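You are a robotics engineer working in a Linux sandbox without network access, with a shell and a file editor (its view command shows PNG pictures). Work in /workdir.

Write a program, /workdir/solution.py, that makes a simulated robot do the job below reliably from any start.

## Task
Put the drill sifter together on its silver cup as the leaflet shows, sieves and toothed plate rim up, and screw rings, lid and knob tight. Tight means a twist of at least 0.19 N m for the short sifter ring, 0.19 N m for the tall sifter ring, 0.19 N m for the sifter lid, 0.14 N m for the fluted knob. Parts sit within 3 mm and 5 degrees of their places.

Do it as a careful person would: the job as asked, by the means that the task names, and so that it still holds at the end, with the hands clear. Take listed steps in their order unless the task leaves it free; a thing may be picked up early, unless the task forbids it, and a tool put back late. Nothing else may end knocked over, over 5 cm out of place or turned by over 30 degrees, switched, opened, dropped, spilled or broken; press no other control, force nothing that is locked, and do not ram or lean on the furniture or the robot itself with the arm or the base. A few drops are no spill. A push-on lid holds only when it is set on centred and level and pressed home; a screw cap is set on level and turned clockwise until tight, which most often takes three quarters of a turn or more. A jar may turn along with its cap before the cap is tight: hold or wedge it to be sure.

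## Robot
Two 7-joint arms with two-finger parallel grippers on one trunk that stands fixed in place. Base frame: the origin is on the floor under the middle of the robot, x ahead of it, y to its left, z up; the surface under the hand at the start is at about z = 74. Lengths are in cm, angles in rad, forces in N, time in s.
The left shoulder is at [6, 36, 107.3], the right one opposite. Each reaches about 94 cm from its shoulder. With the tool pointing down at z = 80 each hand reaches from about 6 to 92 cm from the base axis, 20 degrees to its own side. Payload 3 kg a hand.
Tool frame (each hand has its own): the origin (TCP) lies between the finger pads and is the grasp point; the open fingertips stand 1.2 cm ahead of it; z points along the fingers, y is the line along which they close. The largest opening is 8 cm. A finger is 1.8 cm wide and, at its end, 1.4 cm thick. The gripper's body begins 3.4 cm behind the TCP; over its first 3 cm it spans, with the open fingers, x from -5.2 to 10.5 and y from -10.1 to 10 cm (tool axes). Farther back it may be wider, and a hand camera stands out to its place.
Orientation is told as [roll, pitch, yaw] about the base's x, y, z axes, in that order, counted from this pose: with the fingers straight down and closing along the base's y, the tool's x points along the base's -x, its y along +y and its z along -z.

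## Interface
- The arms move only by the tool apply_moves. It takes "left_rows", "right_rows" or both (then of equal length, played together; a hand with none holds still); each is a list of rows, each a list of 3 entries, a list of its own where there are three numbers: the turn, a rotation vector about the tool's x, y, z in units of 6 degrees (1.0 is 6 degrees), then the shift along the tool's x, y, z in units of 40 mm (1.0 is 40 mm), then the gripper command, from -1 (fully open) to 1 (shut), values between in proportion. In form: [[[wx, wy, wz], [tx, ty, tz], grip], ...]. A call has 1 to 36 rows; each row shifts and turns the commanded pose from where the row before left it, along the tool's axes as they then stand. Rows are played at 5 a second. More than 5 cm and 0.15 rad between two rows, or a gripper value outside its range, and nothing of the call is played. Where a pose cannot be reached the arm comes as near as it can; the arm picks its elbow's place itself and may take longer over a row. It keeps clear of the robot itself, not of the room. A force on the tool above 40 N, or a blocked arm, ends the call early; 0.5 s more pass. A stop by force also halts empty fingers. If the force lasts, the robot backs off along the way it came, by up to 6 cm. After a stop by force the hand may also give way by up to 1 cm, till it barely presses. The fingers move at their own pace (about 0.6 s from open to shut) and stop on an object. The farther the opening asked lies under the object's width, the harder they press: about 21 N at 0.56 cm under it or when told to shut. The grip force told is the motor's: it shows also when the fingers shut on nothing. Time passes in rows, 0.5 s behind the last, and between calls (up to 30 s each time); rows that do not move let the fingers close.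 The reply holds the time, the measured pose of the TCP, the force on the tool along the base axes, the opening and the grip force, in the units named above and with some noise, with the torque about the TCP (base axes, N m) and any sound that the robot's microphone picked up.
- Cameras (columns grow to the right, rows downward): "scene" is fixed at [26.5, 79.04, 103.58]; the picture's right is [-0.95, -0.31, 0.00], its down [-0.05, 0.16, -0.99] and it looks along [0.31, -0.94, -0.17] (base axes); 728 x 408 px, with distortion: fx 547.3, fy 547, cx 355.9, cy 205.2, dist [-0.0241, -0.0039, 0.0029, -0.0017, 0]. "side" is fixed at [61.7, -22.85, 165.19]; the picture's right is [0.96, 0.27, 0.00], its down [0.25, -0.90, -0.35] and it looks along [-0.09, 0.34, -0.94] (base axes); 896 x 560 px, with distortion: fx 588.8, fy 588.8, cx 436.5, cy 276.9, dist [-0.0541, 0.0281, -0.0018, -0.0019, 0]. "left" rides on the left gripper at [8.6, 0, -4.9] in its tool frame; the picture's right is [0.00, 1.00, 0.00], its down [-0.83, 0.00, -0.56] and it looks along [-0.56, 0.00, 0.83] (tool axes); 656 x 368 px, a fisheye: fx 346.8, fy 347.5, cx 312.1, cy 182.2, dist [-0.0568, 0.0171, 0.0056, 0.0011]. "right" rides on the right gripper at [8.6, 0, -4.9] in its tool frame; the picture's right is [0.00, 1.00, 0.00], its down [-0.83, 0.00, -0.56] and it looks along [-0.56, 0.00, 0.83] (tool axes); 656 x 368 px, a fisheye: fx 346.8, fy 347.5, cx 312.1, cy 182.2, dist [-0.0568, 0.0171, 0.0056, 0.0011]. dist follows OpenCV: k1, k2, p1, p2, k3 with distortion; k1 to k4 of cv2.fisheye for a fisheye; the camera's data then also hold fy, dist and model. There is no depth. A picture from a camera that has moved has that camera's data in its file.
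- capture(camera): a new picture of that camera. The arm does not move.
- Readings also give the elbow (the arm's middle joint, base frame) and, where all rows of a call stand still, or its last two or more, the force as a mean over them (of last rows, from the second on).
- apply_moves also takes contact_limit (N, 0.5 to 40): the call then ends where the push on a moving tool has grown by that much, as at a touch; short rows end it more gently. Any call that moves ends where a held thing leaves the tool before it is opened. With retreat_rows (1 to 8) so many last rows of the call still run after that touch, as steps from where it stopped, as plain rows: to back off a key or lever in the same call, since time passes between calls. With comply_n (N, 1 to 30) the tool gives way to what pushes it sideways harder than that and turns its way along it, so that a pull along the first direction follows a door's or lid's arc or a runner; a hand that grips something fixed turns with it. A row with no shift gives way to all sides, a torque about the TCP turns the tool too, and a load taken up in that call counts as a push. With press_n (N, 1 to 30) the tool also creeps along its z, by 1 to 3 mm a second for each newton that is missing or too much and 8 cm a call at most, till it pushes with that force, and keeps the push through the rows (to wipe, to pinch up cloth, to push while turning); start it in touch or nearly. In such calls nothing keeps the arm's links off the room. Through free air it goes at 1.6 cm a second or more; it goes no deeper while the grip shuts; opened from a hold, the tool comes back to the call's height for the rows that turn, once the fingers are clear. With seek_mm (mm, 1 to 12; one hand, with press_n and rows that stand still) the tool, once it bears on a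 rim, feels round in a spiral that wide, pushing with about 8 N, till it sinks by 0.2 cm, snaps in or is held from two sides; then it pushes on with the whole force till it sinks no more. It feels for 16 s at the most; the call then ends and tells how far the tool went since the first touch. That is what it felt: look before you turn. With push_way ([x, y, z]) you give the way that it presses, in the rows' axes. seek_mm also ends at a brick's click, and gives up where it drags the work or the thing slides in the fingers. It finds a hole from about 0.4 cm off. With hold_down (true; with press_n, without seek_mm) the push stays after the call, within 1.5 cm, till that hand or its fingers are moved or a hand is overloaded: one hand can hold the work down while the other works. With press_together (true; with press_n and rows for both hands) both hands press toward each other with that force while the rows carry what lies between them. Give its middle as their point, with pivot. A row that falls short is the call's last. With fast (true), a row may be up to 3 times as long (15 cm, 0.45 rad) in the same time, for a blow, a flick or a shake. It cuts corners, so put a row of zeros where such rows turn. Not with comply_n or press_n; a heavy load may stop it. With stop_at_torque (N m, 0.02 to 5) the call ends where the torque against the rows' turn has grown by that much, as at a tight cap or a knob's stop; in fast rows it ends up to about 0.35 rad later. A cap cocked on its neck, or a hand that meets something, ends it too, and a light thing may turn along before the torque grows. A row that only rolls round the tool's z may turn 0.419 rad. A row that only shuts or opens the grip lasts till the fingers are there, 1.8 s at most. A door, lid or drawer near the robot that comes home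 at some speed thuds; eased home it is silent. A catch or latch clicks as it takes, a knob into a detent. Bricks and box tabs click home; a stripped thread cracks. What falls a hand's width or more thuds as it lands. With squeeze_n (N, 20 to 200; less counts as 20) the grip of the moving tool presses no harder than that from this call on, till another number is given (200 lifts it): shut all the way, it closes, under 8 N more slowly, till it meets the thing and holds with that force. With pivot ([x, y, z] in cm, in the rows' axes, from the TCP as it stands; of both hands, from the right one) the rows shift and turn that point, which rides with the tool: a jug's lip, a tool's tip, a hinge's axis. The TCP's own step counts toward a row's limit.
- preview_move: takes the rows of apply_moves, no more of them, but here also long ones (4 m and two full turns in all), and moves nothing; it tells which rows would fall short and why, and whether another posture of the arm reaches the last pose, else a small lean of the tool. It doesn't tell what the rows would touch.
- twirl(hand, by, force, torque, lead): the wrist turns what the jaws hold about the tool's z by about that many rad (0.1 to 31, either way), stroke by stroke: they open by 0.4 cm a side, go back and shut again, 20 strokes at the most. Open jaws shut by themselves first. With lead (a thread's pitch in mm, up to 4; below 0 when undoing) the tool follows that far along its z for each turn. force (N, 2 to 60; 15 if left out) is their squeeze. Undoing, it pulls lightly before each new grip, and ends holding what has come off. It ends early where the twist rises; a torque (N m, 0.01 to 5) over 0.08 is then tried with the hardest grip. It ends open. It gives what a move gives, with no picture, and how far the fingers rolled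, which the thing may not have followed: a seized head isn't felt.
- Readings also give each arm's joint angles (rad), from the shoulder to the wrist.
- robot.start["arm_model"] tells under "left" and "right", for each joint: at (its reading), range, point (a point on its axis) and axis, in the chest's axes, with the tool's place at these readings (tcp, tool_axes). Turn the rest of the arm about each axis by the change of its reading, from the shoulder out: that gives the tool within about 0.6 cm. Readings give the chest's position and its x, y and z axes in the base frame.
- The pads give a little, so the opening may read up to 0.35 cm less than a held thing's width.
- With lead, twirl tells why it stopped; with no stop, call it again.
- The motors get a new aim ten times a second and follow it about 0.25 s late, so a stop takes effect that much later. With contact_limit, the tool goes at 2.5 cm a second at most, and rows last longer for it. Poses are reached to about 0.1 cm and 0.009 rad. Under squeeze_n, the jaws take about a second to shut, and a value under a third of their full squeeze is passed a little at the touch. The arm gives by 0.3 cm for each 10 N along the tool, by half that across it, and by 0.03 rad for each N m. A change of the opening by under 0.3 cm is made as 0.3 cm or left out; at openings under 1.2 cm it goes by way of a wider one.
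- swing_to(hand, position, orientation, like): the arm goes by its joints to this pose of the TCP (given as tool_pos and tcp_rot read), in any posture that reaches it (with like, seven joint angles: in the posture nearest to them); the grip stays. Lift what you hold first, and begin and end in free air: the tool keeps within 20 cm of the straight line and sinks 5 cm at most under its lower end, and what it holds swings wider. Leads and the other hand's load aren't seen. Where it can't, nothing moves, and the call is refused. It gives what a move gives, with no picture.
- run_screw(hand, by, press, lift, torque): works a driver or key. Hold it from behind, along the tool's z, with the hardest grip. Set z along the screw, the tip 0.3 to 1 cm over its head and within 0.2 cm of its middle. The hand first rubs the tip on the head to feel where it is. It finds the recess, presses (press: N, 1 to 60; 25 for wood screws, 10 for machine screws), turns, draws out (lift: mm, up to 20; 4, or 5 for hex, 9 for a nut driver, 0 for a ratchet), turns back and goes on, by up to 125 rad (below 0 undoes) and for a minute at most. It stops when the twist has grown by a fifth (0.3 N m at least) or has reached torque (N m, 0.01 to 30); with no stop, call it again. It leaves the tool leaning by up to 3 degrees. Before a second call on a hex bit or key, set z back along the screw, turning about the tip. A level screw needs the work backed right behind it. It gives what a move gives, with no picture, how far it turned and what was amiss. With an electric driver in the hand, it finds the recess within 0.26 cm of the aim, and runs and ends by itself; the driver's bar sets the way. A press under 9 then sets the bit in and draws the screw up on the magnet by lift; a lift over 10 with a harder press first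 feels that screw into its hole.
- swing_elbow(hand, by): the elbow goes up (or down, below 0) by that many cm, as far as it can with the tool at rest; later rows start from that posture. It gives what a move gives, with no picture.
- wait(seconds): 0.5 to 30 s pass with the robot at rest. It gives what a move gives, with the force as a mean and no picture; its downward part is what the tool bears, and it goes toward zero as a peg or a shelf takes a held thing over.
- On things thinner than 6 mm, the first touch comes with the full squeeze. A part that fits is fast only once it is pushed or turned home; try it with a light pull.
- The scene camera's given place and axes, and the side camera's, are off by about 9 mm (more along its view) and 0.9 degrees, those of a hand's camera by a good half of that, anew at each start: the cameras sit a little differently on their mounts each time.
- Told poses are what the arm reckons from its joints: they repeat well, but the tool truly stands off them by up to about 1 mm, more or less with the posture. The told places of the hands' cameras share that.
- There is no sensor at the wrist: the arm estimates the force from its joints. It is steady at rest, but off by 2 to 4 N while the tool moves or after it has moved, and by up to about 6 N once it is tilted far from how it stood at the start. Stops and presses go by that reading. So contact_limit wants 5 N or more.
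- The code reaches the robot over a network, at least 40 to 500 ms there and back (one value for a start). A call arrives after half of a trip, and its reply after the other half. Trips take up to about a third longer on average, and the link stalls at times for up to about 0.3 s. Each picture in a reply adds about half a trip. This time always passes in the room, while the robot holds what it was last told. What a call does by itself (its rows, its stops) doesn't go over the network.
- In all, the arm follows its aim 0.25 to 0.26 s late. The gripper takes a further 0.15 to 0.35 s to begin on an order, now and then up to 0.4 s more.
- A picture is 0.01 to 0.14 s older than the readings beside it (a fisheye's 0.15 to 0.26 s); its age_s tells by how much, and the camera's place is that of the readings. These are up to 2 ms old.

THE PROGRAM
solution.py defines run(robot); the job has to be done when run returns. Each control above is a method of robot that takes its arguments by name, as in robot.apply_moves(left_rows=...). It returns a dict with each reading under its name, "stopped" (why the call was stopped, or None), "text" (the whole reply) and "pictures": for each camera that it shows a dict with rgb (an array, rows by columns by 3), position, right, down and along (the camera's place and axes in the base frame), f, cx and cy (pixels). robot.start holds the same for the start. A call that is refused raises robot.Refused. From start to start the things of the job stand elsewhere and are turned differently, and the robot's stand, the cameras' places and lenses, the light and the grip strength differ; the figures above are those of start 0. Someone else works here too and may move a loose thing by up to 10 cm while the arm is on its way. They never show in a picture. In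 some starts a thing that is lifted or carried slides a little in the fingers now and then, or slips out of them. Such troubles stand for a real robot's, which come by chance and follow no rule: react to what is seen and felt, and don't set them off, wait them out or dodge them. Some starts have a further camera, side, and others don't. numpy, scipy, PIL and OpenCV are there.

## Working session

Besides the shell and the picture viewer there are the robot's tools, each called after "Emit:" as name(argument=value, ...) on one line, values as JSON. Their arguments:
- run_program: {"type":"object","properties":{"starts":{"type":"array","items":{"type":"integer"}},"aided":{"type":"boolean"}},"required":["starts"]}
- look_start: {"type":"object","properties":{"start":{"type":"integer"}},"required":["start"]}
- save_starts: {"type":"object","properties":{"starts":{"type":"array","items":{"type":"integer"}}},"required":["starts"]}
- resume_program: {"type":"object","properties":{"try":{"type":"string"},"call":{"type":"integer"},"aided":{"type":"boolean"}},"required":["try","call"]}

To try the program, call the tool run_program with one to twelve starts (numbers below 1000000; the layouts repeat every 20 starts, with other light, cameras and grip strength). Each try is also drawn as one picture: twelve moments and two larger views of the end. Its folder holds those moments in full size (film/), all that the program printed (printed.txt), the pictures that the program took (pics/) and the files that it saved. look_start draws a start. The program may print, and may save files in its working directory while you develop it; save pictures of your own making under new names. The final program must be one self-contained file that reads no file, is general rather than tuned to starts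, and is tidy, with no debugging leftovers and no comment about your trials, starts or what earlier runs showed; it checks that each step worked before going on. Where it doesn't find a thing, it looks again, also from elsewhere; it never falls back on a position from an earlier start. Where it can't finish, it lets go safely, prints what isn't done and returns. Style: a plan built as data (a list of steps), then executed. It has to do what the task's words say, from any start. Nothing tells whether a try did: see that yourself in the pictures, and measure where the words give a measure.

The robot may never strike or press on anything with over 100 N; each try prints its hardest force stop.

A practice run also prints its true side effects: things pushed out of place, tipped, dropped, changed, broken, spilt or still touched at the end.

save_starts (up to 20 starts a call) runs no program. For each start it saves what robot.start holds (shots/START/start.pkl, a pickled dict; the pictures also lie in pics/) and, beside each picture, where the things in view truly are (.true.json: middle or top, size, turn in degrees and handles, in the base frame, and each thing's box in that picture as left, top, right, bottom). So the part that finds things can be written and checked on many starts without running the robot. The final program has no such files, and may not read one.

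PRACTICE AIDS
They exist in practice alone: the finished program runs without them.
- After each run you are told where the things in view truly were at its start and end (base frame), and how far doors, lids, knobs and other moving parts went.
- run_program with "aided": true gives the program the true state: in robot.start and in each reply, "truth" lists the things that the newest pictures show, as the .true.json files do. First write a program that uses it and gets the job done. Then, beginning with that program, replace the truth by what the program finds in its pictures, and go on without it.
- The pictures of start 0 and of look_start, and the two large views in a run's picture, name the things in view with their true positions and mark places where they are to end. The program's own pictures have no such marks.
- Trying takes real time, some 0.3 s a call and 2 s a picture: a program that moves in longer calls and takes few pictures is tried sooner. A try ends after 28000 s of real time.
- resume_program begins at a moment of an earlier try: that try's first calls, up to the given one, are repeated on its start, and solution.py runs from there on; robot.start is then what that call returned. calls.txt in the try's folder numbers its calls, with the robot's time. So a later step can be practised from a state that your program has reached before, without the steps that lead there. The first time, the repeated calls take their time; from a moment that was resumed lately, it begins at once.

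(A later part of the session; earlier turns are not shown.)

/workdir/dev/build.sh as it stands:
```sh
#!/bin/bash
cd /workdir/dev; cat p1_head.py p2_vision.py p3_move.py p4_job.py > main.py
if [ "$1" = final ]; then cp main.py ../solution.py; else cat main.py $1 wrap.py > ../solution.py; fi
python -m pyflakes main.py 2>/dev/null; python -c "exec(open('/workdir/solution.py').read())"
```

```bash
cd /workdir/dev && cat p4_job.py
```

```text
# ---------------------------------------------------------------- the job

LOOK_HEIGHT = 5.0       # over the grip, for a close look
CARRY_HEIGHT = 5.5      # of a carried part's foot over the table
HOVER = 1.5             # of a carried part's foot over the stack
RUN_PUSH, TIGHT_PUSH = 14.0, 30.0   # the push holds the cup on the table against the twist
SEARCH_ORDER = (SHORT, LID, COARSE, FINE, PLATE, TALL, CUP, KNOB)   # the least mistakable first
SHARPEST = (PLATE, COARSE, LID, TALL, SHORT, FINE, CUP, KNOB)       # the best outline first
VANTAGES = [  # x, y toward the hand's own side, z, pitch
    [(46, 20, 108, 0.33), (50, 20, 108, 0.0), (50, -12, 108, 0.0), (46, -12, 108, 0.33)],
    [(38, 4, 106, 0.35), (55, 4, 105, 0.25), (55, 32, 105, 0.25), (38, 32, 106, 0.35)],
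    [(44, -22, 112, 0.15), (60, -8, 108, 0.35), (62, 18, 108, 0.35)],
]


def disc_in_neck(part):
    """A disc as it shows in its seat, where the neck hides its lower part."""
    radius, _, top = part.outline[0]
    return replace(part, outline=((radius, SEAT_DEPTH, top),))


def gap_for(part):
    """The opening with which the fingers pass a part."""
    return 2 * part.radius + 1.4


class Job:
    def __init__(self, robot):
        self.hands = [Hand(robot, 'left'), Hand(robot, 'right')]
        self.hand = self.hands[0]       # the one at work; the other rests
        self.built = [CUP]              # the stack, from the bottom up
        self.places = {}                # of the cup and the loose parts
        self.grasp = None
        self.stack_seen_by = None
        self.table = None
        self.furniture = []

    # ------------------------------------------------------------ the room

    @property
    def site(self):
        return self.places[CUP][:2]

    def stack_top(self, built=None):
        top = (built or self.built)[-1]
        return TABLE + top.seat + top.height

    def loose(self):
        return [part for part in self.places if part not in self.built]

    def posts(self, without=None, site=None, built=None):
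        """The obstacles as they are, or as they would be with another site or a taller stack."""
        built = built or self.built
        posts = [(*self.places[part][:2], part.radius, self.places[part][2] + part.height)
                 for part in self.loose() if part != without and part not in built]
        if CUP in self.places and without not in built:
            posts.append((*(self.site if site is None else site), CUP.radius, self.stack_top(built)))
        return self.furniture + posts

    def on_table(self, place):
        """How far a place lies inside the table's edge."""
        return cv2.pointPolygonTest(self.table, (float(place[0]), float(place[1])), True)

    def travel(self, goal, without=None):
        """Take the hand, with what it holds, to a pose by a way that is clear."""
        hand, load = self.hand, self.grasp and self.grasp.part
        start, posts = hand.aim, self.posts(load or without)
        opening = 2 * load.radius if load else hand.opening
        over_stack = self.stack_top() + HOVER + (load.hold if load else FINGERTIP)

        def level(of, z):
            return raised(of, max(z - of[2], 0))

        routes = [[start, goal]] if distance(start, goal) < 3 and abs(start[3] - goal[3]) < 0.3 else []
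        length = distance(start, goal)
        if load and length > 3:
            low = TABLE + CARRY_HEIGHT + load.hold
            climb, top = (start + (goal - start) * max(1 - d / length, 0) for d in (14, 8))
            climb[2], top[2] = start[2], goal[2]
            routes.append([start] + [level(p, low) for p in (start, climb, top, goal)] + [goal])
        for z in over_stack + np.array([0, 4, 9, 16]):
            up, over = level(start, z), level(goal, z)
            back = (min(start[0], goal[0]) - 10, (start[1] + goal[1]) / 2, z)
            routes.append([start, up, over, goal])
            routes.append([start, up, pose(back, start[3]), pose(back, goal[3]), over, goal])
        wanted = min(1.0, clearance([start, goal], opening, posts, load).min() - 0.05)
        gaps = [min(clearance(along_route(r), opening, posts, load).min(), wanted) for r in routes]
        hand.move(*routes[int(np.argmax(gaps))][1:], step=3.5 if load else 4.5)

    def best_yaw(self, hand, part, place, posts, liked):
        """The yaw for gripping a part that leaves room and is near the one liked, and that room."""
        yaws = np.linspace(*hand.yaws(place), 53)
        gaps = clearance([pose(place + UP * part.hold, yaw) for yaw in yaws], gap_for(part), posts)
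        best = np.argmax(np.minimum(gaps, 2.0) - 0.3 * np.abs(yaws - liked))
        return yaws[best], gaps[best]

    def choose_grip(self, part, site, built=None):
        """The hand and yaw that can take a part and bring it to the site, with the room left."""
        place = self.places[part]
        on_stack = part != CUP and distance(place, self.site) < 2 and place[2] > TABLE + 2
        posts = self.posts(part, site, built)
        choices = []
        for hand in self.hands:
            if hand.reaches(place) and hand.reaches(site):
                yaw, room = self.best_yaw(hand, part, place, posts[:-1] if on_stack else posts,
                                          hand.bearing(site))
                stretch = max(distance(place, hand.shoulder), distance(site, hand.shoulder), 70)
                choices.append((min(room, 1.5) + 0.4 * (hand is self.hand) - 0.1 * stretch, hand, yaw, room))
        return max(choices, key=lambda choice: choice[0])[1:] if choices else (None, 0.0, -9.0)

    # ------------------------------------------------------------ looking

    def use(self, hand):
        """Give the work to this hand."""
        if hand is not self.hand:
            self.travel(self.hand.rest)
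            self.hand = hand
        if not hand.calibrated:
            self.calibrate()

    def taken(self, part, others):
        return [(*self.places[other][:2], max(other.radius + part.radius - 0.5, 4.2))
                for other in others if other != part and other in self.places]

    def spot_parts(self, views, parts, refuted=()):
        """Note where the views show these parts on the table; gives those that they don't show."""
        missing, known = [], [part for part in self.places if part not in parts]
        for part in (part for part in SEARCH_ORDER if part in parts):
            taken = self.taken(part, known) + [(*place[:2], 2.5) for place in refuted]
            low, high = self.table.min(0) - 2, self.table.max(0) + 2
            low[1] = max(low[1], -44)
            found = [(*view.find(part, TABLE, (low + high) / 2, (high - low) / 2, taken), view) for view in views]
            found = [(score - 0.004 * distance(place, view.origin), place) for score, place, view in found
                     if score > (0.25 if part.outline == DISC else 0.5) and self.on_table(place) > -1.5]
            if found:
                self.places[part] = max(found, key=lambda one: one[0])[1]
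                known.append(part)
            else:
                missing.append(part)
        return missing

    def overviews(self, vantages):
        views = []
        for x, y, z, pitch in vantages:
            self.travel(pose((x, y * self.hand.sign, z), 0, (0, pitch)))
            views.append(self.hand.look())
        return views

    def survey(self):
        """Find the table, the leaflet and the parts."""
        self.hands[1].move(self.hands[1].rest)
        views, missing, leaflet = [], PARTS, None
        for vantages in VANTAGES:
            views += self.overviews(vantages)
            self.table, leaflet = find_table(views), find_leaflet(views)
            if self.table is not None:
                missing = self.spot_parts(views, PARTS)
            if leaflet is not None and not missing:
                break
        if CUP in missing:
            raise Trouble('the cup was not found')
        cabinet = [(x, self.table[:, 1].max() + 9, 2.0, TABLE + 8) for x in range(20, 100, 2)]
        self.furniture = cabinet + ([] if leaflet is None else leaflet_posts(leaflet))

    def search(self, part):
        """Look for a part that is not where it was, first near that place, then everywhere."""
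        hand, last = self.hand, self.places.pop(part, None)
        raise Trouble('lost')

    def close_look(self, part, place, yaw):
        self.travel(pose(place + UP * (part.hold + LOOK_HEIGHT), yaw))
        return self.hand.look()

    def sight(self, view, part, near, taken=()):
        """The part standing upright at the height of near and not far from it, or None."""
        score, foot = view.find(part, near[2], near[:2], (13, 13), taken)
        seen = view.fit(part, foot, (1, 1, 0.02, 0, 0))
        return seen if score > 0.25 and seen.cover > 0.55 else None

    def calibrate(self):
        """Find how the hand's camera sits, from pictures of one part taken round about it."""
        hand = self.hand
        for part in SHARPEST:
            if part not in self.places or not hand.reaches(self.places[part]) or len(self.built) > 1 and part == CUP:
                continue
            foot, posts = self.places[part], self.posts()
            low, high = hand.yaws(foot)
            poses = []
            for turn, aside, height in ((0, 0, 16), (-1.2, 0, 8), (0, -5, 8), (0, 5, 8), (1.2, 0, 8)):
                wanted = np.clip(hand.bearing(foot) / 2 + turn, low, high)
                options = [pose(foot + about_z(yaw) @ (0, aside, height + lift), yaw)
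                           for lift in (0, 3, 7) for yaw in np.linspace(wanted, wanted - turn * 0.5, 4)]
                poses += [p for p in options if hand.reaches(p) and clearance(p, 8, posts)[0] > 1.5][:1]
            if len(poses) < 4 or np.ptp([p[3] for p in poses]) < 1.3:
                continue
            pictures = []
            for goal in poses:
                self.travel(goal)
                pictures.append(hand.picture())
            mount, misfit = solve_mount(pictures, part, foot)
            if misfit < 0.06:
                hand.mount, hand.calibrated = mount, True
                return
        raise Trouble(f'the {hand.side} camera could not be calibrated')

    def landmark(self):
        """The topmost part of the stack as it shows, and the height of its foot."""
        top = self.built[-1]
        return disc_in_neck(top) if top.outline == DISC else top, TABLE + top.seat

    def look_at_stack(self):
        """Find the stack's place exactly, from straight above."""
        part, z = self.landmark()
        for _ in range(3):
            near = np.array([*self.site, z])
            seen = self.sight(self.close_look(part, near, self.hand.bearing(near)), part, near)
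            if not seen:
                break
            self.places[CUP] = np.array([*seen.foot[:2], TABLE])
            if distance(seen.foot, near) < 1.0:
                self.stack_seen_by = self.hand
                return
            if not self.hand.reaches(self.site):
                raise Trouble('the stack was moved')
        self.search(CUP)

    def look_at_grasp(self, view):
        """Note how the part sits in the fingers now."""
        hand, grasp = self.hand, self.grasp
        if abs(hand.read('width') - 2 * grasp.part.radius) > 0.6:
            raise Trouble(f'the {grasp.part.name} has slipped')
        now = hand.measured()
        seen = view.in_frame(now[:3], frame(now)).fit(
            grasp.part, grasp.foot + grasp.bias[:3], (0.5, 0.2, 0.5, 0, 0.15), grasp.lean + grasp.bias[3:], 0.6)
        if seen.cover < 0.3:
            raise Trouble(f'the {grasp.part.name} is not seen in the fingers')
        return np.r_[seen.foot - grasp.foot, seen.lean - grasp.lean] - grasp.bias

    def follow_slide(self, view):
        slide = self.look_at_grasp(view)
        if np.linalg.norm(slide[:3]) > 0.08 or abs(slide[4]) > 0.04:
            self.grasp.foot = self.grasp.foot + slide[:3] * (1, 0, 1)
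            self.grasp.lean = self.grasp.lean + slide[3:] * (0, abs(slide[4]) > 0.03)

    # ------------------------------------------------------------ handling

    def take(self, part, site):
        """Grip a part with a hand that can bring it to the site."""
        for _ in range(5):
            if part not in self.places:
                self.search(part)
            hand, yaw, room = self.choose_grip(part, site)
            if room < 0.3:
                raise Trouble(f'there is no room to take the {part.name}')
            self.use(hand)
            if part != CUP and self.stack_seen_by is not hand:
                self.look_at_stack()
                site = self.site
            near, hand.opening = self.places[part], gap_for(part)
            view = self.close_look(part, near, yaw)
            seen = self.sight(view, part, near, self.taken(part, self.places) if part == KNOB else ())
            if not seen:
                self.search(part)
                continue
            self.places[part] = seen.foot
            if distance(seen.foot, near) < 1.5 and self.close_fingers(part, seen.foot, yaw):
                return
        raise Trouble(f'the {part.name} could not be gripped')

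    def close_fingers(self, part, foot, yaw):
        hand, grip = self.hand, pose(foot + UP * part.hold, yaw)
        above = raised(grip, LOOK_HEIGHT)
        hand.add(raised(grip, max(part.height - part.hold + FINGERTIP + 0.6, 1.5)), step=1.5)
        hand.finish()
        hand.add(grip, step=0.5)
        if not hand.play(contact_limit=8):
            hand.add_rest()
            hand.add_grip(0)
            hand.finish()
            if abs(hand.read('width') + 0.08 - 2 * part.radius) < 0.25:
                now = hand.measured()
                self.grasp = Grasp(part, (foot - now[:3]) @ frame(now) * (1, 0, 1), np.zeros(2), np.zeros(5))
                self.grasp.bias = self.look_at_grasp(hand.look())
                return True
        hand.add_grip(gap_for(part))
        hand.move(above)
        return False

    def release(self):
        """Open the fingers, and note the part where they leave it."""
        hand, part = self.hand, self.grasp.part
        self.places[part] = self.grasp.place(hand.measured())
        self.grasp = None
        hand.add_grip(gap_for(part))

    def set_down(self, place, yaw):
        """Stand what is held on the table."""
        hand, part = self.hand, self.grasp.part
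        self.travel(self.grasp.pose((*place[:2], TABLE + 2), yaw))
        self.follow_slide(hand.look())
        hand.feel_down(self.grasp.pose((*place[:2], TABLE + 0.3), yaw), 1.0)
        self.release()
        self.places[part][2] = TABLE
        hand.move(raised(hand.aim, LOOK_HEIGHT))

    def room_at(self, site):
        """The least room that the rest of the job would have with the stack at this site."""
        spin = [pose((*site, self.stack_top() + 1.2), yaw) for yaw in np.linspace(-np.pi, np.pi, 32)]
        rooms = [clearance(spin, 7, self.posts(CUP)).min(), self.on_table(site) - 3.5]
        for i in range(len(self.built), len(PARTS)):
            if PARTS[i] in self.places:
                rooms.append(self.choose_grip(PARTS[i], site, PARTS[:i])[2])
        return min(rooms)

    def make_room(self):
        """Move the stack if the rest of the job can't be done where it stands."""
        if self.room_at(self.site) > (1.0 if len(self.built) == 1 else 0.4):
            return
        sites = [np.array([x, y], float) for x in range(30, 76, 2) for y in range(-30, 31, 2)]
        sites = [site for site in sites if self.on_table(site) > 6
                 and any(hand.reaches(site) and hand.reaches(self.site) for hand in self.hands)]

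        def appeal(site):
            spacing = min([distance(site, self.places[part]) for part in self.loose()] + [13])
            stretch = max([distance(site, hand.shoulder) for hand in self.hands] + [70])
            return spacing - 0.5 * stretch - 0.08 * distance(site, self.site)

        sites = sorted(sites, key=appeal, reverse=True)[:80]
        site = sites[int(np.argmax([min(self.room_at(site), 1.3) for site in sites]))]
        self.take(CUP, site)
        posts = self.posts(CUP)
        self.set_down(site, self.best_yaw(self.hand, CUP, np.array([*site, TABLE]), posts, self.hand.aim[3])[0])
        self.stack_seen_by = None

    def seat(self, part):
        """Fetch a part and set it on the stack; it stays in the fingers."""
        self.make_room()
        self.take(part, self.site)
        hand = self.hand
        touch = TABLE + part.seat + (THREAD_DEPTH if part.thread else 0)
        for _ in range(4):
            yaw = hand.bearing(self.site)
            self.travel(self.grasp.pose((*self.site, self.stack_top() + HOVER), yaw))
            view = hand.look()
            self.follow_slide(view)
            if self.stack_offset(view) > 0.25:
                raise Trouble('the stack was moved')
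            hand.add(self.grasp.pose((*self.site, self.stack_top() + 0.8), yaw), step=0.5)
            touched = hand.feel_down(self.grasp.pose((*self.site, self.stack_top() + 0.2), yaw),
                                     self.stack_top() + 0.2 - touch + 0.6)
            view = hand.look()
            self.follow_slide(view)
            height = self.grasp.place(hand.measured())[2] - touch
            if touched and abs(height) < 0.18:
                return
            hand.move(raised(hand.aim, self.stack_top() + HOVER - touch))
        raise Trouble(f'the {part.name} does not go into its seat')

    def stack_offset(self, view):
        """How far from its known place the view shows the stack."""
        base = [part for part in self.built if part.outline != DISC][-1]
        seen = view.fit(base, (*self.site, TABLE + base.seat), (0.3, 0.3, 0.02, 0, 0), gate=0.4)
        return distance(seen.foot, self.site) if seen.cover > 0.15 else np.inf

    def lay_in(self, part):
        """Lay a sieve or the plate into the neck at the top of the stack."""
        self.seat(part)
        self.release()
        near = np.array([*self.site, TABLE + part.seat])
        view = self.close_look(part, near, self.hand.bearing(near))
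        seen = view.fit(disc_in_neck(part), near, (0.5, 0.5, 0.3, 0.1, 0.1))
        if seen.cover < 0.55 or abs(seen.foot[2] - near[2]) > 0.22 or np.linalg.norm(seen.lean) > 0.07:
            self.places[part] = seen.foot
            raise Trouble(f'the {part.name} does not lie in its seat')
        self.built.append(part)
        self.places[CUP][:2] = view.fit(disc_in_neck(part), near, (0.5, 0.5, 0.02, 0, 0)).foot[:2]
        del self.places[part]

    def screw_on(self, part):
        """Set a ring, the lid or the knob on the stack and screw it tight."""
        self.seat(part)
        hand, thread = self.hand, part.thread
        low, high = hand.yaws(self.site)
        foot, yaw = self.grasp.place(hand.aim), hand.aim[3]
        hand.add(raised(hand.aim, -8 * GIVE), step=0.25)
        turned = min(yaw - low, 2.5)
        for angle in np.linspace(yaw, yaw - turned, int(turned / 0.13) + 2)[1:]:
            hand.add(self.grasp.pose(foot - UP * 8 * GIVE, angle))
        hand.add(raised(hand.aim, 7 * GIVE), step=0.25)
        hand.finish()
        self.release()

        face = pose((*self.site, foot[2] + thread.face + FINGERTIP), hand.aim[3])
        hand.add(raised(face, 0.7), step=1.5)
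        hand.opening = thread.spread
        hand.add_roll(high)
        hand.add_rest(2)
        hand.finish()
        idle = hand.read('wrist_force')[2]
        if not hand.feel_down(raised(hand.aim, -0.4), 1.2):
            raise Trouble(f'the {part.name} is not on the stack')
        touch = hand.aim[2]
        while turned < thread.turns * 2 * np.pi + 0.5:
            touch = self.stroke(touch, RUN_PUSH, high - low, 0.3, idle)
            turned += high - low
        for _ in range(3):
            touch = self.stroke(touch, TIGHT_PUSH, 2.0, 0.1, idle)
            twist = hand.read('moment')[2]
            hand.add(pose((*self.site, touch + 0.4), hand.aim[3]), step=0.45)
            hand.add_rest(3)
            hand.finish()
            if twist - hand.read('moment')[2] > thread.twist:
                break
        self.built.append(part)
        del self.places[part]
        hand.opening = 8
        self.look_at_stack()

    def stroke(self, touch, push, angle, pace, idle):
        """Press the fingertips on the part and turn clockwise; gives the height of touch after it."""
        hand = self.hand
        high = hand.yaws(self.site)[1]
        if high - hand.aim[3] > 0.05:
            hand.add(pose((*self.site, touch + 0.4), hand.aim[3]), step=0.5)
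            hand.add_roll(high)
        hand.add(pose((*self.site, touch - push * GIVE), high), step=0.4)
        hand.add_roll(high - angle, pace)
        hand.add_rest(3)
        hand.finish()
        return hand.aim[2] + (hand.read('wrist_force')[2] - idle) * GIVE

    def let_go(self):
        """After a trouble: stand what is still held on the table, and lift the hand."""
        hand = self.hand
        hand.rows, hand.aim = [], hand.measured()
        if self.grasp:
            part = self.grasp.part
            if abs(hand.read('width') - 2 * part.radius) < 0.6:
                self.set_down(self.places[part], hand.aim[3])
            else:
                self.release()
                self.places[part][2] = TABLE
        hand.move(raised(hand.aim, 3))


def run(robot):
    job = Job(robot)
    for index, (action, part) in enumerate(PLAN):
        for _ in range(1):
            try:
                getattr(job, action)(*([part] if part else []))
                break
            except Trouble as trouble:
                print(f'{action}: {trouble}')
        else:
            return
    job.travel(job.hand.rest)
```

```bash
cd /workdir/dev && ./build.sh && wc -l ../solution.py && ls /workdir /workdir/runs | head -60
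```

```text
1035 ../solution.py
/workdir:
dev
pics
runs
shots
solution.py
start0
view

/workdir/runs:
002_start0
003_start5
004_start5
005_start5
006_start5
007_start5
008_start5
009_start5
010_start5
011_start5
012_start5
013_start5
014_start5
015_start5
016_start5
017_start5
018_start1
018_start15
018_start3
018_start7
019_start20
019_start22
019_start24
019_start26
019_start28
019_start29
019_start30
019_start32
019_start33
019_start34
019_start36
019_start38
```

Emit:
run_program(starts=[0,1,3,5,7,24], aided=true)

```text
start 0: the program ran to its end; ended at 45 s after 25 calls; force stops 0; side effects: sifter cup is still touched; picture: runs/020_start0/film.png
truly, at the start (base frame, cm): sifter cup middle [65.1, 24.3, 76.0], turned -107.0 degrees; fine sieve middle [63.7, -18.4, 74.6], turned -90.0 degrees; coarse sieve middle [64.5, -6.3, 74.6], turned 76.0 degrees; toothed plate middle [63.6, 5.4, 74.6], turned -98.0 degrees; short sifter ring middle [52.1, 16.4, 75.5], turned -169.0 degrees; tall sifter ring middle [55.0, -3.3, 76.0], turned 52.0 degrees; sifter lid middle [53.0, -12.9, 75.4], turned -62.0 degrees; fluted knob middle [45.1, 22.2, 75.0], turned 129.0 degrees; leaflet middle [81.9, 1.8, 87.3], turned -90.0 degrees
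truly, at the end (base frame, cm): sifter cup middle [65.1, 24.3, 76.1], turned -107.0 degrees; fine sieve middle [63.7, -18.4, 74.6], turned -90.0 degrees; coarse sieve middle [64.5, -6.3, 74.6], turned 76.0 degrees; toothed plate middle [63.6, 5.4, 74.6], turned -98.0 degrees; short sifter ring middle [52.1, 16.4, 75.5], turned -169.0 degrees; tall sifter ring middle [55.0, -3.3, 76.0], turned 52.0 degrees; sifter lid middle [53.0, -12.9, 75.4], turned -62.0 degrees; fluted knob middle [45.1, 22.2, 75.0], turned 129.0 degrees; leaflet middle [81.9, 1.8, 87.3], turned -90.0 degrees; teal t-shirt middle [57.6, -61.0, 76.4], its own corners (two of the hem, then the upper outer ends) [[56.9, -58.0, 74.1], [55.7, -60.2, 74.1], [59.9, -65.9, 74.1], [49.6, -59.4, 74.7]], the middle of its top edge [63.7, -60.9, 75.0], 23% lying open
END ['cup']

start 1: the program ran to its end; ended at 143 s after 76 calls; force stops 1, the hardest at 43 N; side effects: sifter low is still touched; picture: runs/020_start1/film.png
truly, at the start (base frame, cm): sifter cup middle [53.7, 4.1, 76.0], turned -106.0 degrees; fine sieve middle [51.0, -24.5, 74.6], turned -57.0 degrees; coarse sieve middle [45.9, 10.3, 74.6], turned -174.0 degrees; toothed plate middle [35.6, 18.6, 74.6], turned 25.0 degrees; short sifter ring middle [50.8, -4.9, 75.5], turned -179.0 degrees; tall sifter ring middle [50.1, 20.4, 76.0], turned -79.0 degrees; sifter lid middle [32.8, -28.0, 75.4], turned 25.0 degrees; fluted knob middle [39.8, -1.7, 75.0], turned -82.0 degrees; leaflet middle [70.4, -1.9, 87.3], turned -92.0 degrees; teal t-shirt middle [47.6, -61.0, 76.4], its own corners (two of the hem, then the upper outer ends) [[46.9, -58.0, 74.1], [45.7, -60.2, 74.1], [49.9, -65.9, 74.1], [39.6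, -59.4, 74.7]], the middle of its top edge [53.7, -60.9, 75.0], 23% lying open
truly, at the end (base frame, cm): sifter cup middle [40.7, -15.8, 76.0], turned -71.0 degrees; fine sieve middle [40.7, -15.9, 78.2], turned 13.0 degrees; coarse sieve middle [45.9, 10.3, 74.6], turned -174.0 degrees; toothed plate middle [35.6, 18.6, 74.6], turned 25.0 degrees; short sifter ring middle [40.7, -15.8, 79.0], turned -122.0 degrees; tall sifter ring middle [50.1, 20.4, 76.0], turned -79.0 degrees; sifter lid middle [32.8, -28.0, 75.4], turned 25.0 degrees; fluted knob middle [39.8, -1.7, 75.0], turned -82.0 degrees; leaflet middle [70.4, -1.9, 87.3], turned -92.0 degrees
END shor+1 ['cup', 'fine ']

start 3: the program ran to its end; ended at 44 s after 25 calls; force stops 0; side effects: sifter cup is still touched; picture: runs/020_start3/film.png
truly, at the start (base frame, cm): sifter cup middle [68.5, 18.1, 76.0], turned -172.0 degrees; fine sieve middle [70.8, 9.6, 74.6], turned 32.0 degrees; coarse sieve middle [53.9, 6.9, 74.6], turned -67.0 degrees; toothed plate middle [54.4, 36.4, 74.6], turned 83.0 degrees; short sifter ring middle [65.4, -12.7, 75.5], turned -138.0 degrees; tall sifter ring middle [72.8, 36.8, 76.0], turned 118.0 degrees; sifter lid middle [51.2, 23.7, 75.4], turned -107.0 degrees; fluted knob middle [59.0, 25.1, 75.0], turned -23.0 degrees; teal t-shirt middle [62.6, -46.0, 76.4], its own corners (two of the hem, then the upper outer ends) [[61.9, -43.0, 74.1], [60.7, -45.2, 74.1], [64.9, -50.9, 74.1], [54.6, -44.4, 74.7]], the middle of its top edge [68.7, -45.9, 75.0], 23% lying open; leaflet middle [87.3, 9.8, 87.3], turned -90.0 degrees
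truly, at the end (base frame, cm): sifter cup middle [68.4, 18.1, 76.1], turned -171.0 degrees; fine sieve middle [70.8, 9.6, 74.6], turned 32.0 degrees; coarse sieve middle [53.9, 6.9, 74.6], turned -67.0 degrees; toothed plate middle [54.4, 36.4, 74.6], turned 83.0 degrees; short sifter ring middle [65.4, -12.7, 75.5], turned -138.0 degrees; tall sifter ring middle [72.8, 36.8, 76.0], turned 118.0 degrees; sifter lid middle [51.2, 23.7, 75.4], turned -107.0 degrees; fluted knob middle [59.0, 25.1, 75.0], turned -23.0 degrees; leaflet middle [87.3, 9.8, 87.3], turned -90.0 degrees; teal t-shirt middle [62.6, -46.0, 76.4], its own corners (two of the hem, then the upper outer ends) [[61.9, -43.0, 74.1], [60.7, -45.2, 74.1], [64.9, -50.9, 74.1], [54.6, -44.4, 74.7]], the middle of its top edge [68.7, -45.9, 75.0], 23% lying open
END ['cup']

start 5: the program ran to its end; ended at 154 s after 79 calls; force stops 0; side effects: none; picture: runs/020_start5/film.png
truly, at the start (base frame, cm): sifter cup middle [53.9, 5.6, 76.0], turned 112.0 degrees; fine sieve middle [53.3, -3.4, 74.6], turned 117.0 degrees; coarse sieve middle [45.0, -16.4, 74.6], turned 63.0 degrees; toothed plate middle [58.4, 19.6, 74.6], turned -140.0 degrees; short sifter ring middle [39.5, -4.8, 75.5], turned 74.0 degrees; tall sifter ring middle [44.0, 17.9, 76.0], turned -143.0 degrees; sifter lid middle [52.5, -24.3, 75.4], turned 173.0 degrees; fluted knob middle [39.5, 2.7, 75.0], turned -51.0 degrees; leaflet middle [76.3, 8.0, 87.3], turned -88.0 degrees; teal t-shirt middle [52.6, -61.0, 76.4], its own corners (two of the hem, then the upper outer ends) [[51.9, -58.0, 74.1], [50.7, -60.2, 74.1], [54.9, -65.9, 74.1], [44.6, -59.4, 74.7]], the middle of its top edge [58.7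, -60.9, 75.0], 23% lying open
truly, at the end (base frame, cm): sifter cup middle [53.2, 5.5, 76.0], turned -128.0 degrees; fine sieve middle [53.2, 5.5, 78.2], turned -122.0 degrees; coarse sieve middle [53.2, 5.5, 80.6], turned 66.0 degrees; toothed plate middle [58.4, 19.6, 74.6], turned -140.0 degrees; short sifter ring middle [53.2, 5.5, 79.0], turned -160.0 degrees; tall sifter ring middle [44.0, 17.9, 76.0], turned -143.0 degrees; sifter lid middle [52.5, -24.3, 75.4], turned 173.0 degrees; fluted knob middle [39.5, 2.7, 75.0], turned -51.0 degrees; leaflet middle [76.3, 8.0, 87.3], turned -88.0 degrees; teal t-shirt middle [52.6, -61.0, 76.4], its own corners (two of the hem, then the upper outer ends) [[51.9, -58.0, 74.1], [50.7, -60.2, 74.1], [54.9, -65.9, 74.1], [44.6, -59.4, 74.7]], the middle of its top edge [58.7, -60.9, 75.0], 23% lying open
END shor+0 ['cup', 'fine ', 'short']

start 7: the program ran to its end; ended at 59 s after 43 calls; force stops 0; side effects: none; picture: runs/020_start7/film.png
truly, at the start (base frame, cm): sifter cup middle [43.2, 5.5, 76.0], turned -27.0 degrees; fine sieve middle [49.7, -15.0, 74.6], turned -122.0 degrees; coarse sieve middle [54.8, 22.4, 74.6], turned 100.0 degrees; toothed plate middle [55.4, 30.7, 74.6], turned -135.0 degrees; short sifter ring middle [44.0, 22.7, 75.5], turned 15.0 degrees; tall sifter ring middle [60.7, 14.4, 76.0], turned -10.0 degrees; sifter lid middle [46.9, -5.1, 75.4], turned 21.0 degrees; fluted knob middle [61.1, 5.3, 75.0], turned 69.0 degrees; leaflet middle [77.0, 5.0, 87.3], turned -93.0 degrees
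truly, at the end (base frame, cm): sifter cup middle [46.0, 8.1, 76.0], turned -28.0 degrees; fine sieve middle [46.0, 8.1, 78.2], turned -119.0 degrees; coarse sieve middle [54.8, 22.4, 74.6], turned 100.0 degrees; toothed plate middle [55.4, 30.7, 74.6], turned -135.0 degrees; short sifter ring middle [44.0, 22.7, 75.5], turned 15.0 degrees; tall sifter ring middle [60.7, 14.4, 76.0], turned -10.0 degrees; sifter lid middle [46.9, -5.1, 75.4], turned 21.0 degrees; fluted knob middle [61.1, 5.3, 75.0], turned 69.0 degrees; leaflet middle [77.0, 5.0, 87.3], turned -93.0 degrees; teal t-shirt middle [52.6, -51.0, 76.4], its own corners (two of the hem, then the upper outer ends) [[51.9, -48.0, 74.1], [50.7, -50.2, 74.1], [55.0, -55.9, 74.1], [44.6, -49.3, 74.7]], the middle of its top edge [58.7, -50.9, 75.0], 23% lying open
END ['cup']

start 24: the program ran to its end; ended at 68 s after 46 calls; force stops 0; side effects: sifter low is still touched; picture: runs/020_start24/film.png
truly, at the start (base frame, cm): sifter cup middle [53.1, -18.4, 76.0], turned -111.0 degrees; fine sieve middle [52.6, 13.6, 74.6], turned 153.0 degrees; coarse sieve middle [66.8, 16.8, 74.6], turned -126.0 degrees; toothed plate middle [67.2, 6.5, 74.6], turned -106.0 degrees; short sifter ring middle [52.4, -4.4, 75.5], turned 83.0 degrees; tall sifter ring middle [66.2, 25.4, 76.0], turned 60.0 degrees; sifter lid middle [62.1, -8.8, 75.4], turned 5.0 degrees; fluted knob middle [59.0, 8.2, 75.0], turned 75.0 degrees; leaflet middle [85.1, 6.2, 87.3], turned -91.0 degrees; teal t-shirt middle [62.6, -61.0, 76.4], its own corners (two of the hem, then the upper outer ends) [[61.9, -58.0, 74.1], [60.7, -60.2, 74.1], [65.0, -65.9, 74.1], [54.6, -59.3, 74.7]], the middle of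 its top edge [68.7, -60.9, 75.0], 23% lying open
truly, at the end (base frame, cm): sifter cup middle [53.1, -18.4, 76.0], turned -111.0 degrees; fine sieve middle [53.1, -18.3, 78.2], turned 151.0 degrees; coarse sieve middle [66.8, 16.8, 74.6], turned -126.0 degrees; toothed plate middle [67.2, 6.5, 74.6], turned -106.0 degrees; short sifter ring middle [53.0, -18.2, 81.8], turned 80.0 degrees; tall sifter ring middle [66.2, 25.4, 76.0], turned 60.0 degrees; sifter lid middle [62.1, -8.8, 75.4], turned 5.0 degrees; fluted knob middle [59.0, 8.2, 75.0], turned 75.0 degrees; leaflet middle [85.1, 6.2, 87.3], turned -91.0 degrees; teal t-shirt middle [62.6, -61.0, 76.4], its own corners (two of the hem, then the upper outer ends) [[61.9, -58.0, 74.1], [60.7, -60.2, 74.1], [65.0, -65.9, 74.1], [54.6, -59.3, 74.7]], the middle of its top edge [68.7, -60.9, 75.0], 23% lying open
END ['cup', 'fine ']
```

```bash
cd /workdir/runs; for s in 0 1 3 5 7 24; do echo "== $s"; cat 020_start$s/dev.txt; done
```

```text
== 0
[9 t13] survey short[51.3, 16.2]e0.8 lid[52.5, -13.0]e0.5 coars[64.5, -6.2]e0.1 fine [63.3, -18.6]e0.4 tooth[63.1, 5.6]e0.5 tall [54.1, -3.4]e0.9 cup[64.5, 24.2]e0.6 knob[44.7, 22.2]e0.4 leaf [74.0, -21.3] [73.6, 21.7] [81.9, 1.8, 87.3]
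[19 t32] cal left [0.12, 0.05, 1.11] [-0.0, 0.02, 0.21]
lay_in: the cup is not seen in the fingers
END ['cup']
== 1
[9 t9] survey short[50.6, -5.0]e0.2 lid[33.0, -27.6]e0.4 coars[46.0, 10.2]e0.1 fine [51.0, -24.2]e0.3 tooth[35.8, 18.8]e0.3 tall [49.8, 20.4]e0.3 cup[53.4, 4.6]e0.6 knob[39.8, -1.6]e0.1 leaf [61.5, -23.9] [62.8, 19.1] [70.4, -1.9, 87.3]
[19 t25] cal left [-0.08, 0.1, -0.22] [-0.03, 0.1, -0.12]
[25 t33] grip left cup True [53.63, 4.16, 73.99] cup[53.7, 4.2] z74.0 t0 y-106 w 5.57 27.0 [-0.2, 0.11, 0.14, 0.0, 0.01]
[27 t36]   slide [-0.12, 0.02, -0.01, 0.0, 0.03] cup[40.0, -15.9] z76.0 t0 y-107
[29 t42] set down [40.0, -16.0] cup[40.2, -16.0] z74.0 t0 y-107
[40 t59] cal right [0.0, 0.15, 0.73] [0.01, 0.05, 0.06]
[48 t69] grip right fine sieve True [51.0, -24.33, 74.03] fine s[50.9, -24.3] z74.0 t0 y-57 w 4.26 26.9 [-0.05, 0.16, 0.03, 0.0, 0.01]
[50 t71]   slide [0.02, -0.04, -0.04, 0.0, -0.01] fine s[40.1, -15.9] z79.7 t0 y-40
[52 t75] seat right z79.59 aim79.59 F-1.7 M0.16 est [40.24, -15.93, 77.6] fine s[40.1, -16.0] z77.6 t0 y-40 cup[40.2, -16.0] z74.0 t0 y-107
[54 t76] DONE fine s[40.1, -16.0] z77.6 t0 y-40 site [40.1, -15.92] cup[40.2, -16.0] z74.0 t0 y-107
[60 t84] grip right short ring True [50.84, -4.81, 73.99] short [50.8, -4.8] z74.0 t0 y-180 w 5.48 26.8 [-0.08, 0.13, 0.24, 0.0, -0.05]
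[62 t86]   slide [0.14, -0.01, -0.02, 0.0, -0.04] short [40.0, -16.0] z80.3 t0 y-160
[62 t86]   stack off 0.16
[64 t90]   slide [-0.12, -0.03, -0.0, 0.0, 0.05] short [39.9, -15.9] z78.2 t0 y-162
[64 t90] seat right z80.24 aim80.24 F-4.2 M0.23 est [39.98, -15.92, 78.09] short [39.9, -15.9] z78.2 t0 y-162 cup[39.9, -16.0] z74.2 t0 y-110
[68 t106]   stroke z82.13 aim81.56 F13.0 M0.1 touch82.40 short [40.2, -16.1] z77.8 t0 y157 shor-4 cup[40.2, -16.1] z74.0 t0 y-147
[70 t115]   stroke z81.99 aim81.63 F9.2 M0.04 touch82.26 short [40.4, -16.0] z77.6 t0 y-142 shor+77 cup[40.4, -16.0] z74.0 t0 y-167
[72 t125]   stroke z81.82 aim81.49 F12.1 M0.04 touch82.29 short [40.3, -15.5] z77.5 t0 y-80 shor+163 cup[40.3, -15.5] z74.0 t0 y169
[74 t134]   stroke z81.76 aim81.52 F10.8 M0.03 touch82.24 short [40.0, -15.5] z77.4 t0 y-15 shor+22 cup[40.0, -15.5] z74.0 t0 y15
   ~ call 75: sifter cup [40.0, -15.5, 76.0] -> [40.9, -15.6, 76.0] tilt 0
   ~ call 75: fine sieve [40.0, -15.5, 78.2] -> [40.9, -15.6, 78.2] tilt 0
   ~ call 75: short sifter ring [40.0, -15.5, 79.0] -> [40.9, -15.6, 78.9] tilt 0
   ! call 76 ['_run_code', 'screw_on', 'stroke'] stopped in row 6 (right hand): the force on the tool passed its limit at 43 N (the readings are from after the stop); the commanded pose is now the measured one []
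screw_on: the right hand was stopped: stopped in row 6 (right hand): the force on the tool passed its limit at 43 N (the readings are from after the stop); the commanded pose is now the measured one
END shor+1 ['cup', 'fine ']
== 3
[9 t12] survey short[64.7, -12.6]e0.7 lid[51.1, 23.6]e0.1 coars[53.7, 6.8]e0.2 fine [70.7, 10.0]e0.4 tooth[54.3, 36.4]e0.1 tall [71.9, 36.6]e0.9 cup[68.1, 18.4]e0.5 knob[58.7, 25.2]e0.3 leaf [79.4, -11.2] [79.0, 31.8] [87.3, 9.8, 87.3]
[19 t32] cal left [0.09, -0.03, -0.09] [-0.08, -0.4, 0.23]
lay_in: the cup is not seen in the fingers
END ['cup']
== 5
[9 t9] survey short[38.9, -5.2]e0.7 lid[51.7, -24.6]e0.9 coars[44.1, -16.4]e0.9 fine [52.7, -3.6]e0.6 tooth[57.9, 19.2]e0.6 tall [43.5, 17.4]e0.7 cup[52.9, 5.4]e1.0 knob[38.9, 2.4]e0.7 leaf [68.0, -14.3] [67.5, 28.7] [76.3, 8.0, 87.3]
[19 t23] cal left [0.15, 0.21, 0.77] [0.07, 0.43, -0.19]
[27 t34] grip left fine sieve True [53.09, -3.42, 74.0] fine s[53.3, -3.4] z74.0 t0 y118 w 4.26 21.9 [-0.06, -0.09, 0.0, 0.0, 0.01]
[29 t36]   slide [0.08, -0.06, -0.09, 0.0, -0.01] fine s[53.7, 5.6] z79.6 t0 y118
[31 t39]   slide [-0.24, -0.01, 0.04, 0.0, 0.06] fine s[53.7, 5.6] z77.5 t8 y117
[34 t41]   slide [0.1, -0.02, -0.04, 0.0, 0.04] fine s[53.7, 5.6] z79.4 t4 y118
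[34 t41]   stack off 0.12
[36 t45]   slide [-0.07, -0.05, 0.25, 0.0, 0.06] fine s[53.7, 5.6] z77.6 t0 y117
[36 t45] seat left z79.48 aim79.48 F1.2 M0.0 est [53.44, 5.68, 77.74] fine s[53.7, 5.6] z77.6 t0 y117 cup[53.7, 5.6] z74.0 t0 y112
[38 t47] DONE fine s[53.7, 5.6] z77.6 t0 y117 site [53.35, 5.64] cup[53.7, 5.6] z74.0 t0 y112
[44 t54] grip left short ring True [39.24, -4.88, 73.98] short [39.4, -4.9] z74.0 t0 y73 w 5.56 21.8 [-0.12, -0.14, 0.41, 0.0, -0.13]
[46 t56]   slide [0.07, 0.02, -0.05, 0.0, -0.04] short [53.5, 5.6] z80.3 t0 y80
[48 t60]   slide [0.01, 0.02, 0.06, 0.0, -0.04] short [53.5, 5.7] z78.1 t1 y80
[48 t60] seat left z80.21 aim80.21 F-0.4 M0.12 est [53.37, 5.65, 78.09] short [53.5, 5.7] z78.1 t1 y80 cup[53.5, 5.7] z74.1 t1 y112
[52 t78]   stroke z82.1 aim81.49 F13.1 M0.03 touch82.12 short [53.4, 5.4] z77.8 t0 y-1 shor-24 cup[53.5, 5.4] z74.0 t0 y55
[54 t87]   stroke z81.95 aim81.35 F14.4 M0.03 touch82.06 short [53.6, 5.5] z77.6 t0 y61 shor+43 cup[53.6, 5.5] z74.0 t0 y50
[56 t96]   stroke z81.77 aim81.29 F12.5 M-0.05 touch81.89 short [53.6, 5.7] z77.5 t0 y123 shor+118 cup[53.6, 5.7] z74.0 t0 y37
[58 t105]   stroke z81.73 aim81.12 F13.4 M-0.02 touch81.77 short [53.5, 5.6] z77.4 t0 y-175 shor+20 cup[53.5, 5.6] z74.0 t0 y-163
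[60 t116]   stroke z81.68 aim80.12 F30.8 M0.12 touch81.72 short [53.7, 5.3] z77.4 t0 y70 shor+0 cup[53.7, 5.3] z74.0 t0 y102
[62 t125]   stroke z81.68 aim80.07 F31.2 M0.05 touch81.70 short [53.8, 5.4] z77.4 t0 y-45 shor+0 cup[53.8, 5.4] z74.0 t0 y-13
[64 t135]   stroke z81.68 aim80.05 F32.5 M0.07 touch81.75 short [53.7, 5.3] z77.4 t0 y-160 shor+0 cup[53.7, 5.3] z74.0 t0 y-128
[67 t138] DONE short [53.3, 5.6] z77.4 t0 y-160 shor+0 site [53.12, 5.48] cup[53.3, 5.6] z74.0 t0 y-128
[73 t145] grip left coarse sieve True [44.74, -16.45, 74.0] coarse[45.0, -16.4] z74.0 t0 y63 w 4.24 22.5 [-0.02, -0.1, 0.02, 0.0, -0.02]
[75 t148]   slide [0.1, -0.01, -0.06, 0.0, -0.01] coarse[53.3, 5.5] z82.0 t0 y66
[77 t152]   slide [-0.2, -0.03, 0.17, 0.0, 0.07] coarse[53.2, 5.5] z80.0 t0 y66
[77 t152] seat left z81.91 aim81.91 F0.3 M0.0 est [52.92, 5.57, 80.14] coarse[53.2, 5.5] z80.0 t0 y66 cup[53.2, 5.5] z74.0 t0 y-128
lay_in: the coarse sieve does not lie in its seat
END shor+0 ['cup', 'fine ', 'short']
== 7
[9 t10] survey short[43.9, 22.4]e0.3 lid[46.7, -5.6]e0.5 coars[54.7, 22.2]e0.2 fine [49.5, -15.2]e0.3 tooth[55.3, 30.4]e0.3 tall [60.1, 14.4]e0.6 cup[43.1, 5.6]e0.1 knob[60.9, 5.4]e0.2 leaf [67.8, -16.0] [69.1, 26.9] [77.0, 5.0, 87.3]
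[19 t27] cal left [0.04, 0.17, 0.02] [0.32, -0.21, 0.3]
[25 t36] grip left cup True [43.1, 5.28, 74.03] cup[43.2, 5.4] z74.0 t0 y-27 w 5.58 34.9 [-0.07, -0.05, -0.2, 0.0, 0.05]
[29 t42] set down [46.0, 8.0] cup[46.1, 8.1] z74.0 t0 y-28
[37 t50] grip left fine sieve True [49.7, -15.28, 74.05] fine s[49.7, -15.0] z74.0 t0 y-121 w 4.25 35.1 [-0.07, -0.1, 0.08, 0.0, -0.01]
[41 t57]   slide [-0.06, 0.03, 0.07, 0.0, 0.06] fine s[46.0, 8.2] z77.6 t0 y-119
[41 t57] seat left z79.54 aim79.54 F-3.9 M0.03 est [45.98, 7.99, 77.71] fine s[46.0, 8.2] z77.6 t0 y-119 cup[46.0, 8.1] z74.0 t0 y-28
lay_in: the fine sieve does not lie in its seat
END ['cup']
== 24
[9 t11] survey short[52.4, -5.6]e1.2 lid[61.4, -9.6]e1.1 coars[66.0, 16.2]e1.0 fine [52.8, 13.2]e0.4 tooth[66.6, 6.2]e0.7 tall [65.2, 24.2]e1.6 cup[53.0, -18.8]e0.4 knob[58.6, 8.0]e0.4 leaf [76.1, -16.8] [76.6, 26.2] [85.1, 6.2, 87.3]
[19 t27] cal left [0.28, 0.21, -1.36] [0.13, 0.75, 0.3]
[27 t40] grip left fine sieve True [52.62, 13.68, 74.01] fine s[52.6, 13.7] z74.0 t0 y153 w 4.26 42.0 [-0.07, 0.07, 0.04, 0.0, 0.01]
[29 t44]   slide [0.07, 0.01, -0.07, 0.0, -0.03] fine s[53.2, -18.3] z79.4 t0 y151
[31 t47]   slide [-0.18, 0.03, 0.06, 0.0, -0.05] fine s[53.1, -18.3] z78.1 t1 y151
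[34 t50]   slide [0.18, -0.06, -0.05, 0.0, 0.02] fine s[53.2, -18.4] z79.4 t3 y151
[36 t54]   slide [0.0, -0.0, 0.09, 0.0, 0.04] fine s[53.1, -18.3] z77.6 t0 y151
[36 t54] seat left z79.42 aim79.42 F1.0 M0.14 est [53.08, -18.32, 77.67] fine s[53.1, -18.3] z77.6 t0 y151 cup[53.1, -18.4] z74.0 t0 y-111
[38 t57] DONE fine s[53.1, -18.3] z77.6 t0 y151 site [52.96, -18.14] cup[53.1, -18.4] z74.0 t0 y-111
[44 t65] grip left short ring True [52.36, -4.28, 74.01] short [52.4, -4.4] z74.0 t0 y83 w 5.5 41.8 [-0.09, 0.06, 0.06, 0.0, 0.02]
[46 t68]   slide [0.21, 0.04, 0.2, 0.0, -0.19] short [53.1, -18.2] z80.3 t0 y80
[46 t68]   stack off 0.25
screw_on: the stack was moved
END ['cup', 'fine ']
```

```bash
cd /workdir/dev; cat data.py t1.py t2.py; grep -n "seek\|press_n" e*.py lib0.py | cut -c1-220
```

```text
import pickle,glob,numpy as np,cv2
def logs(pat='01[89]_*'):
    for d in sorted(glob.glob('/workdir/runs/'+pat)):
        yield d.split('/')[-1], pickle.load(open(d+'/log.pkl','rb'))
def sheet(ims,name='a',cols=3):
    ims=list(ims)
    while len(ims)%cols: ims.append(np.zeros_like(ims[0]))
    cv2.imwrite(f'/workdir/view/{name}.png',np.vstack([np.hstack(ims[i:i+cols]) for i in range(0,len(ims),cols)])[:,:,::-1])
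import sys,time; sys.path.insert(0,'/workdir/dev')
from data import *
from main import *
NAME={CUP:'sifter cup',FINE:'fine sieve',SHORT:'short sifter ring',COARSE:'coarse sieve',TALL:'tall sifter ring',PLATE:'toothed plate',LID:'sifter lid',KNOB:'fluted knob'}
BY={v:k for k,v in NAME.items()}
if __name__=='__main__':
  good={p:[] for p in PARTS}; bad={p:[] for p in PARTS}; t0=time.time()
  for n,L in logs():
    T={}
    for t,c,r in L[::-1]: T.update({a['name']:a for a in r['truth']})
    for t,c,r in L[:2]:
        v=View(r['pictures'][c],np.zeros(6))
        for p in PARTS:
            tr=np.array(T[NAME[p]]['centre'][:2])
            sc,f=v.find(p,TABLE,tr,(8,8),[T[NAME[q]]['centre'] for q in PARTS if q!=p]); good[p].append((sc,np.linalg.norm(f[:2]-tr)))
            if sc<.4: print('weak',n,c,p.name,round(sc,2),v.pixels(np.r_[tr,75]).round())
            sc,f=v.find(p,TABLE,taken=[f]); bad[p].append((round(float(sc),2),n[9:],c[0],np.round(f[:2]).tolist(),[q.name for q in PARTS if np.linalg.norm(f[:2]-T[NAME[q]]['centre'][:2])<4.5]))
  print(time.time()-t0)
  for p in PARTS:
    print(p.name,np.percentile(good[p],[0,15,50,100],axis=0).T.round(2).tolist()); print('   bad',sorted(bad[p])[::-1][:4], [b for b in sorted(bad[p])[::-1] if not b[-1]][:1])
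from t1 import *
def overlay(v,p,s,half=40,zoom=4):
    c=v.pixels(s.foot+UP*p.height/2); 
    gx,gy=np.meshgrid((np.arange(2*half*zoom)+.5)/zoom-half+c[0],(np.arange(2*half*zoom)+.5)/zoom-half+c[1])
    px=np.dstack([gx,gy]); im=np.clip(sample(v.rgb,px)*300,0,255).astype(np.uint8)
    o=(v.outside(p,s.foot,s.lean,v.rays(px.reshape(-1,2))).reshape(gx.shape)<0).astype(np.uint8)
    im[o>cv2.erode(o,None)]=255
    for q in v.border(p.colour)[0]:
        u=((q-c+half)*zoom-.5).round().astype(int)
        if 0<=u[0]<im.shape[1] and 0<=u[1]<im.shape[0]: cv2.circle(im,tuple(u.tolist()),1,(0,255,255) if p.colour not in('teal','green') else (255,0,0),-1)
    cv2.putText(im,f'{s.cover:.2f}',(5,15),0,.5,(255,255,255)); return im
if __name__=='__main__':
  ims=[]
  for n,L in logs('019_start2[08]'):
    T={a['name']:a for a in L[-1][2]['truth']};T.update({a['name']:a for a in L[0][2]['truth']})
    t,c,r=L[0]; v=View(r['pictures'][c],np.zeros(6))
    for p in PARTS:
        F=v.find(p,TABLE,T[NAME[p]]['centre'][:2],(5,5))
        ims.append(overlay(v,p,F[0],32,4))
  sheet(ims,'a',4)
e2.py:34:        r=g.play(h,[[[0,0,1.0],[0,0,0],1]]*3+[[[0,0,0],[0,0,0],1]]*2,press_n=8); show(g,h,'turn',n,cup); extra(r)
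```

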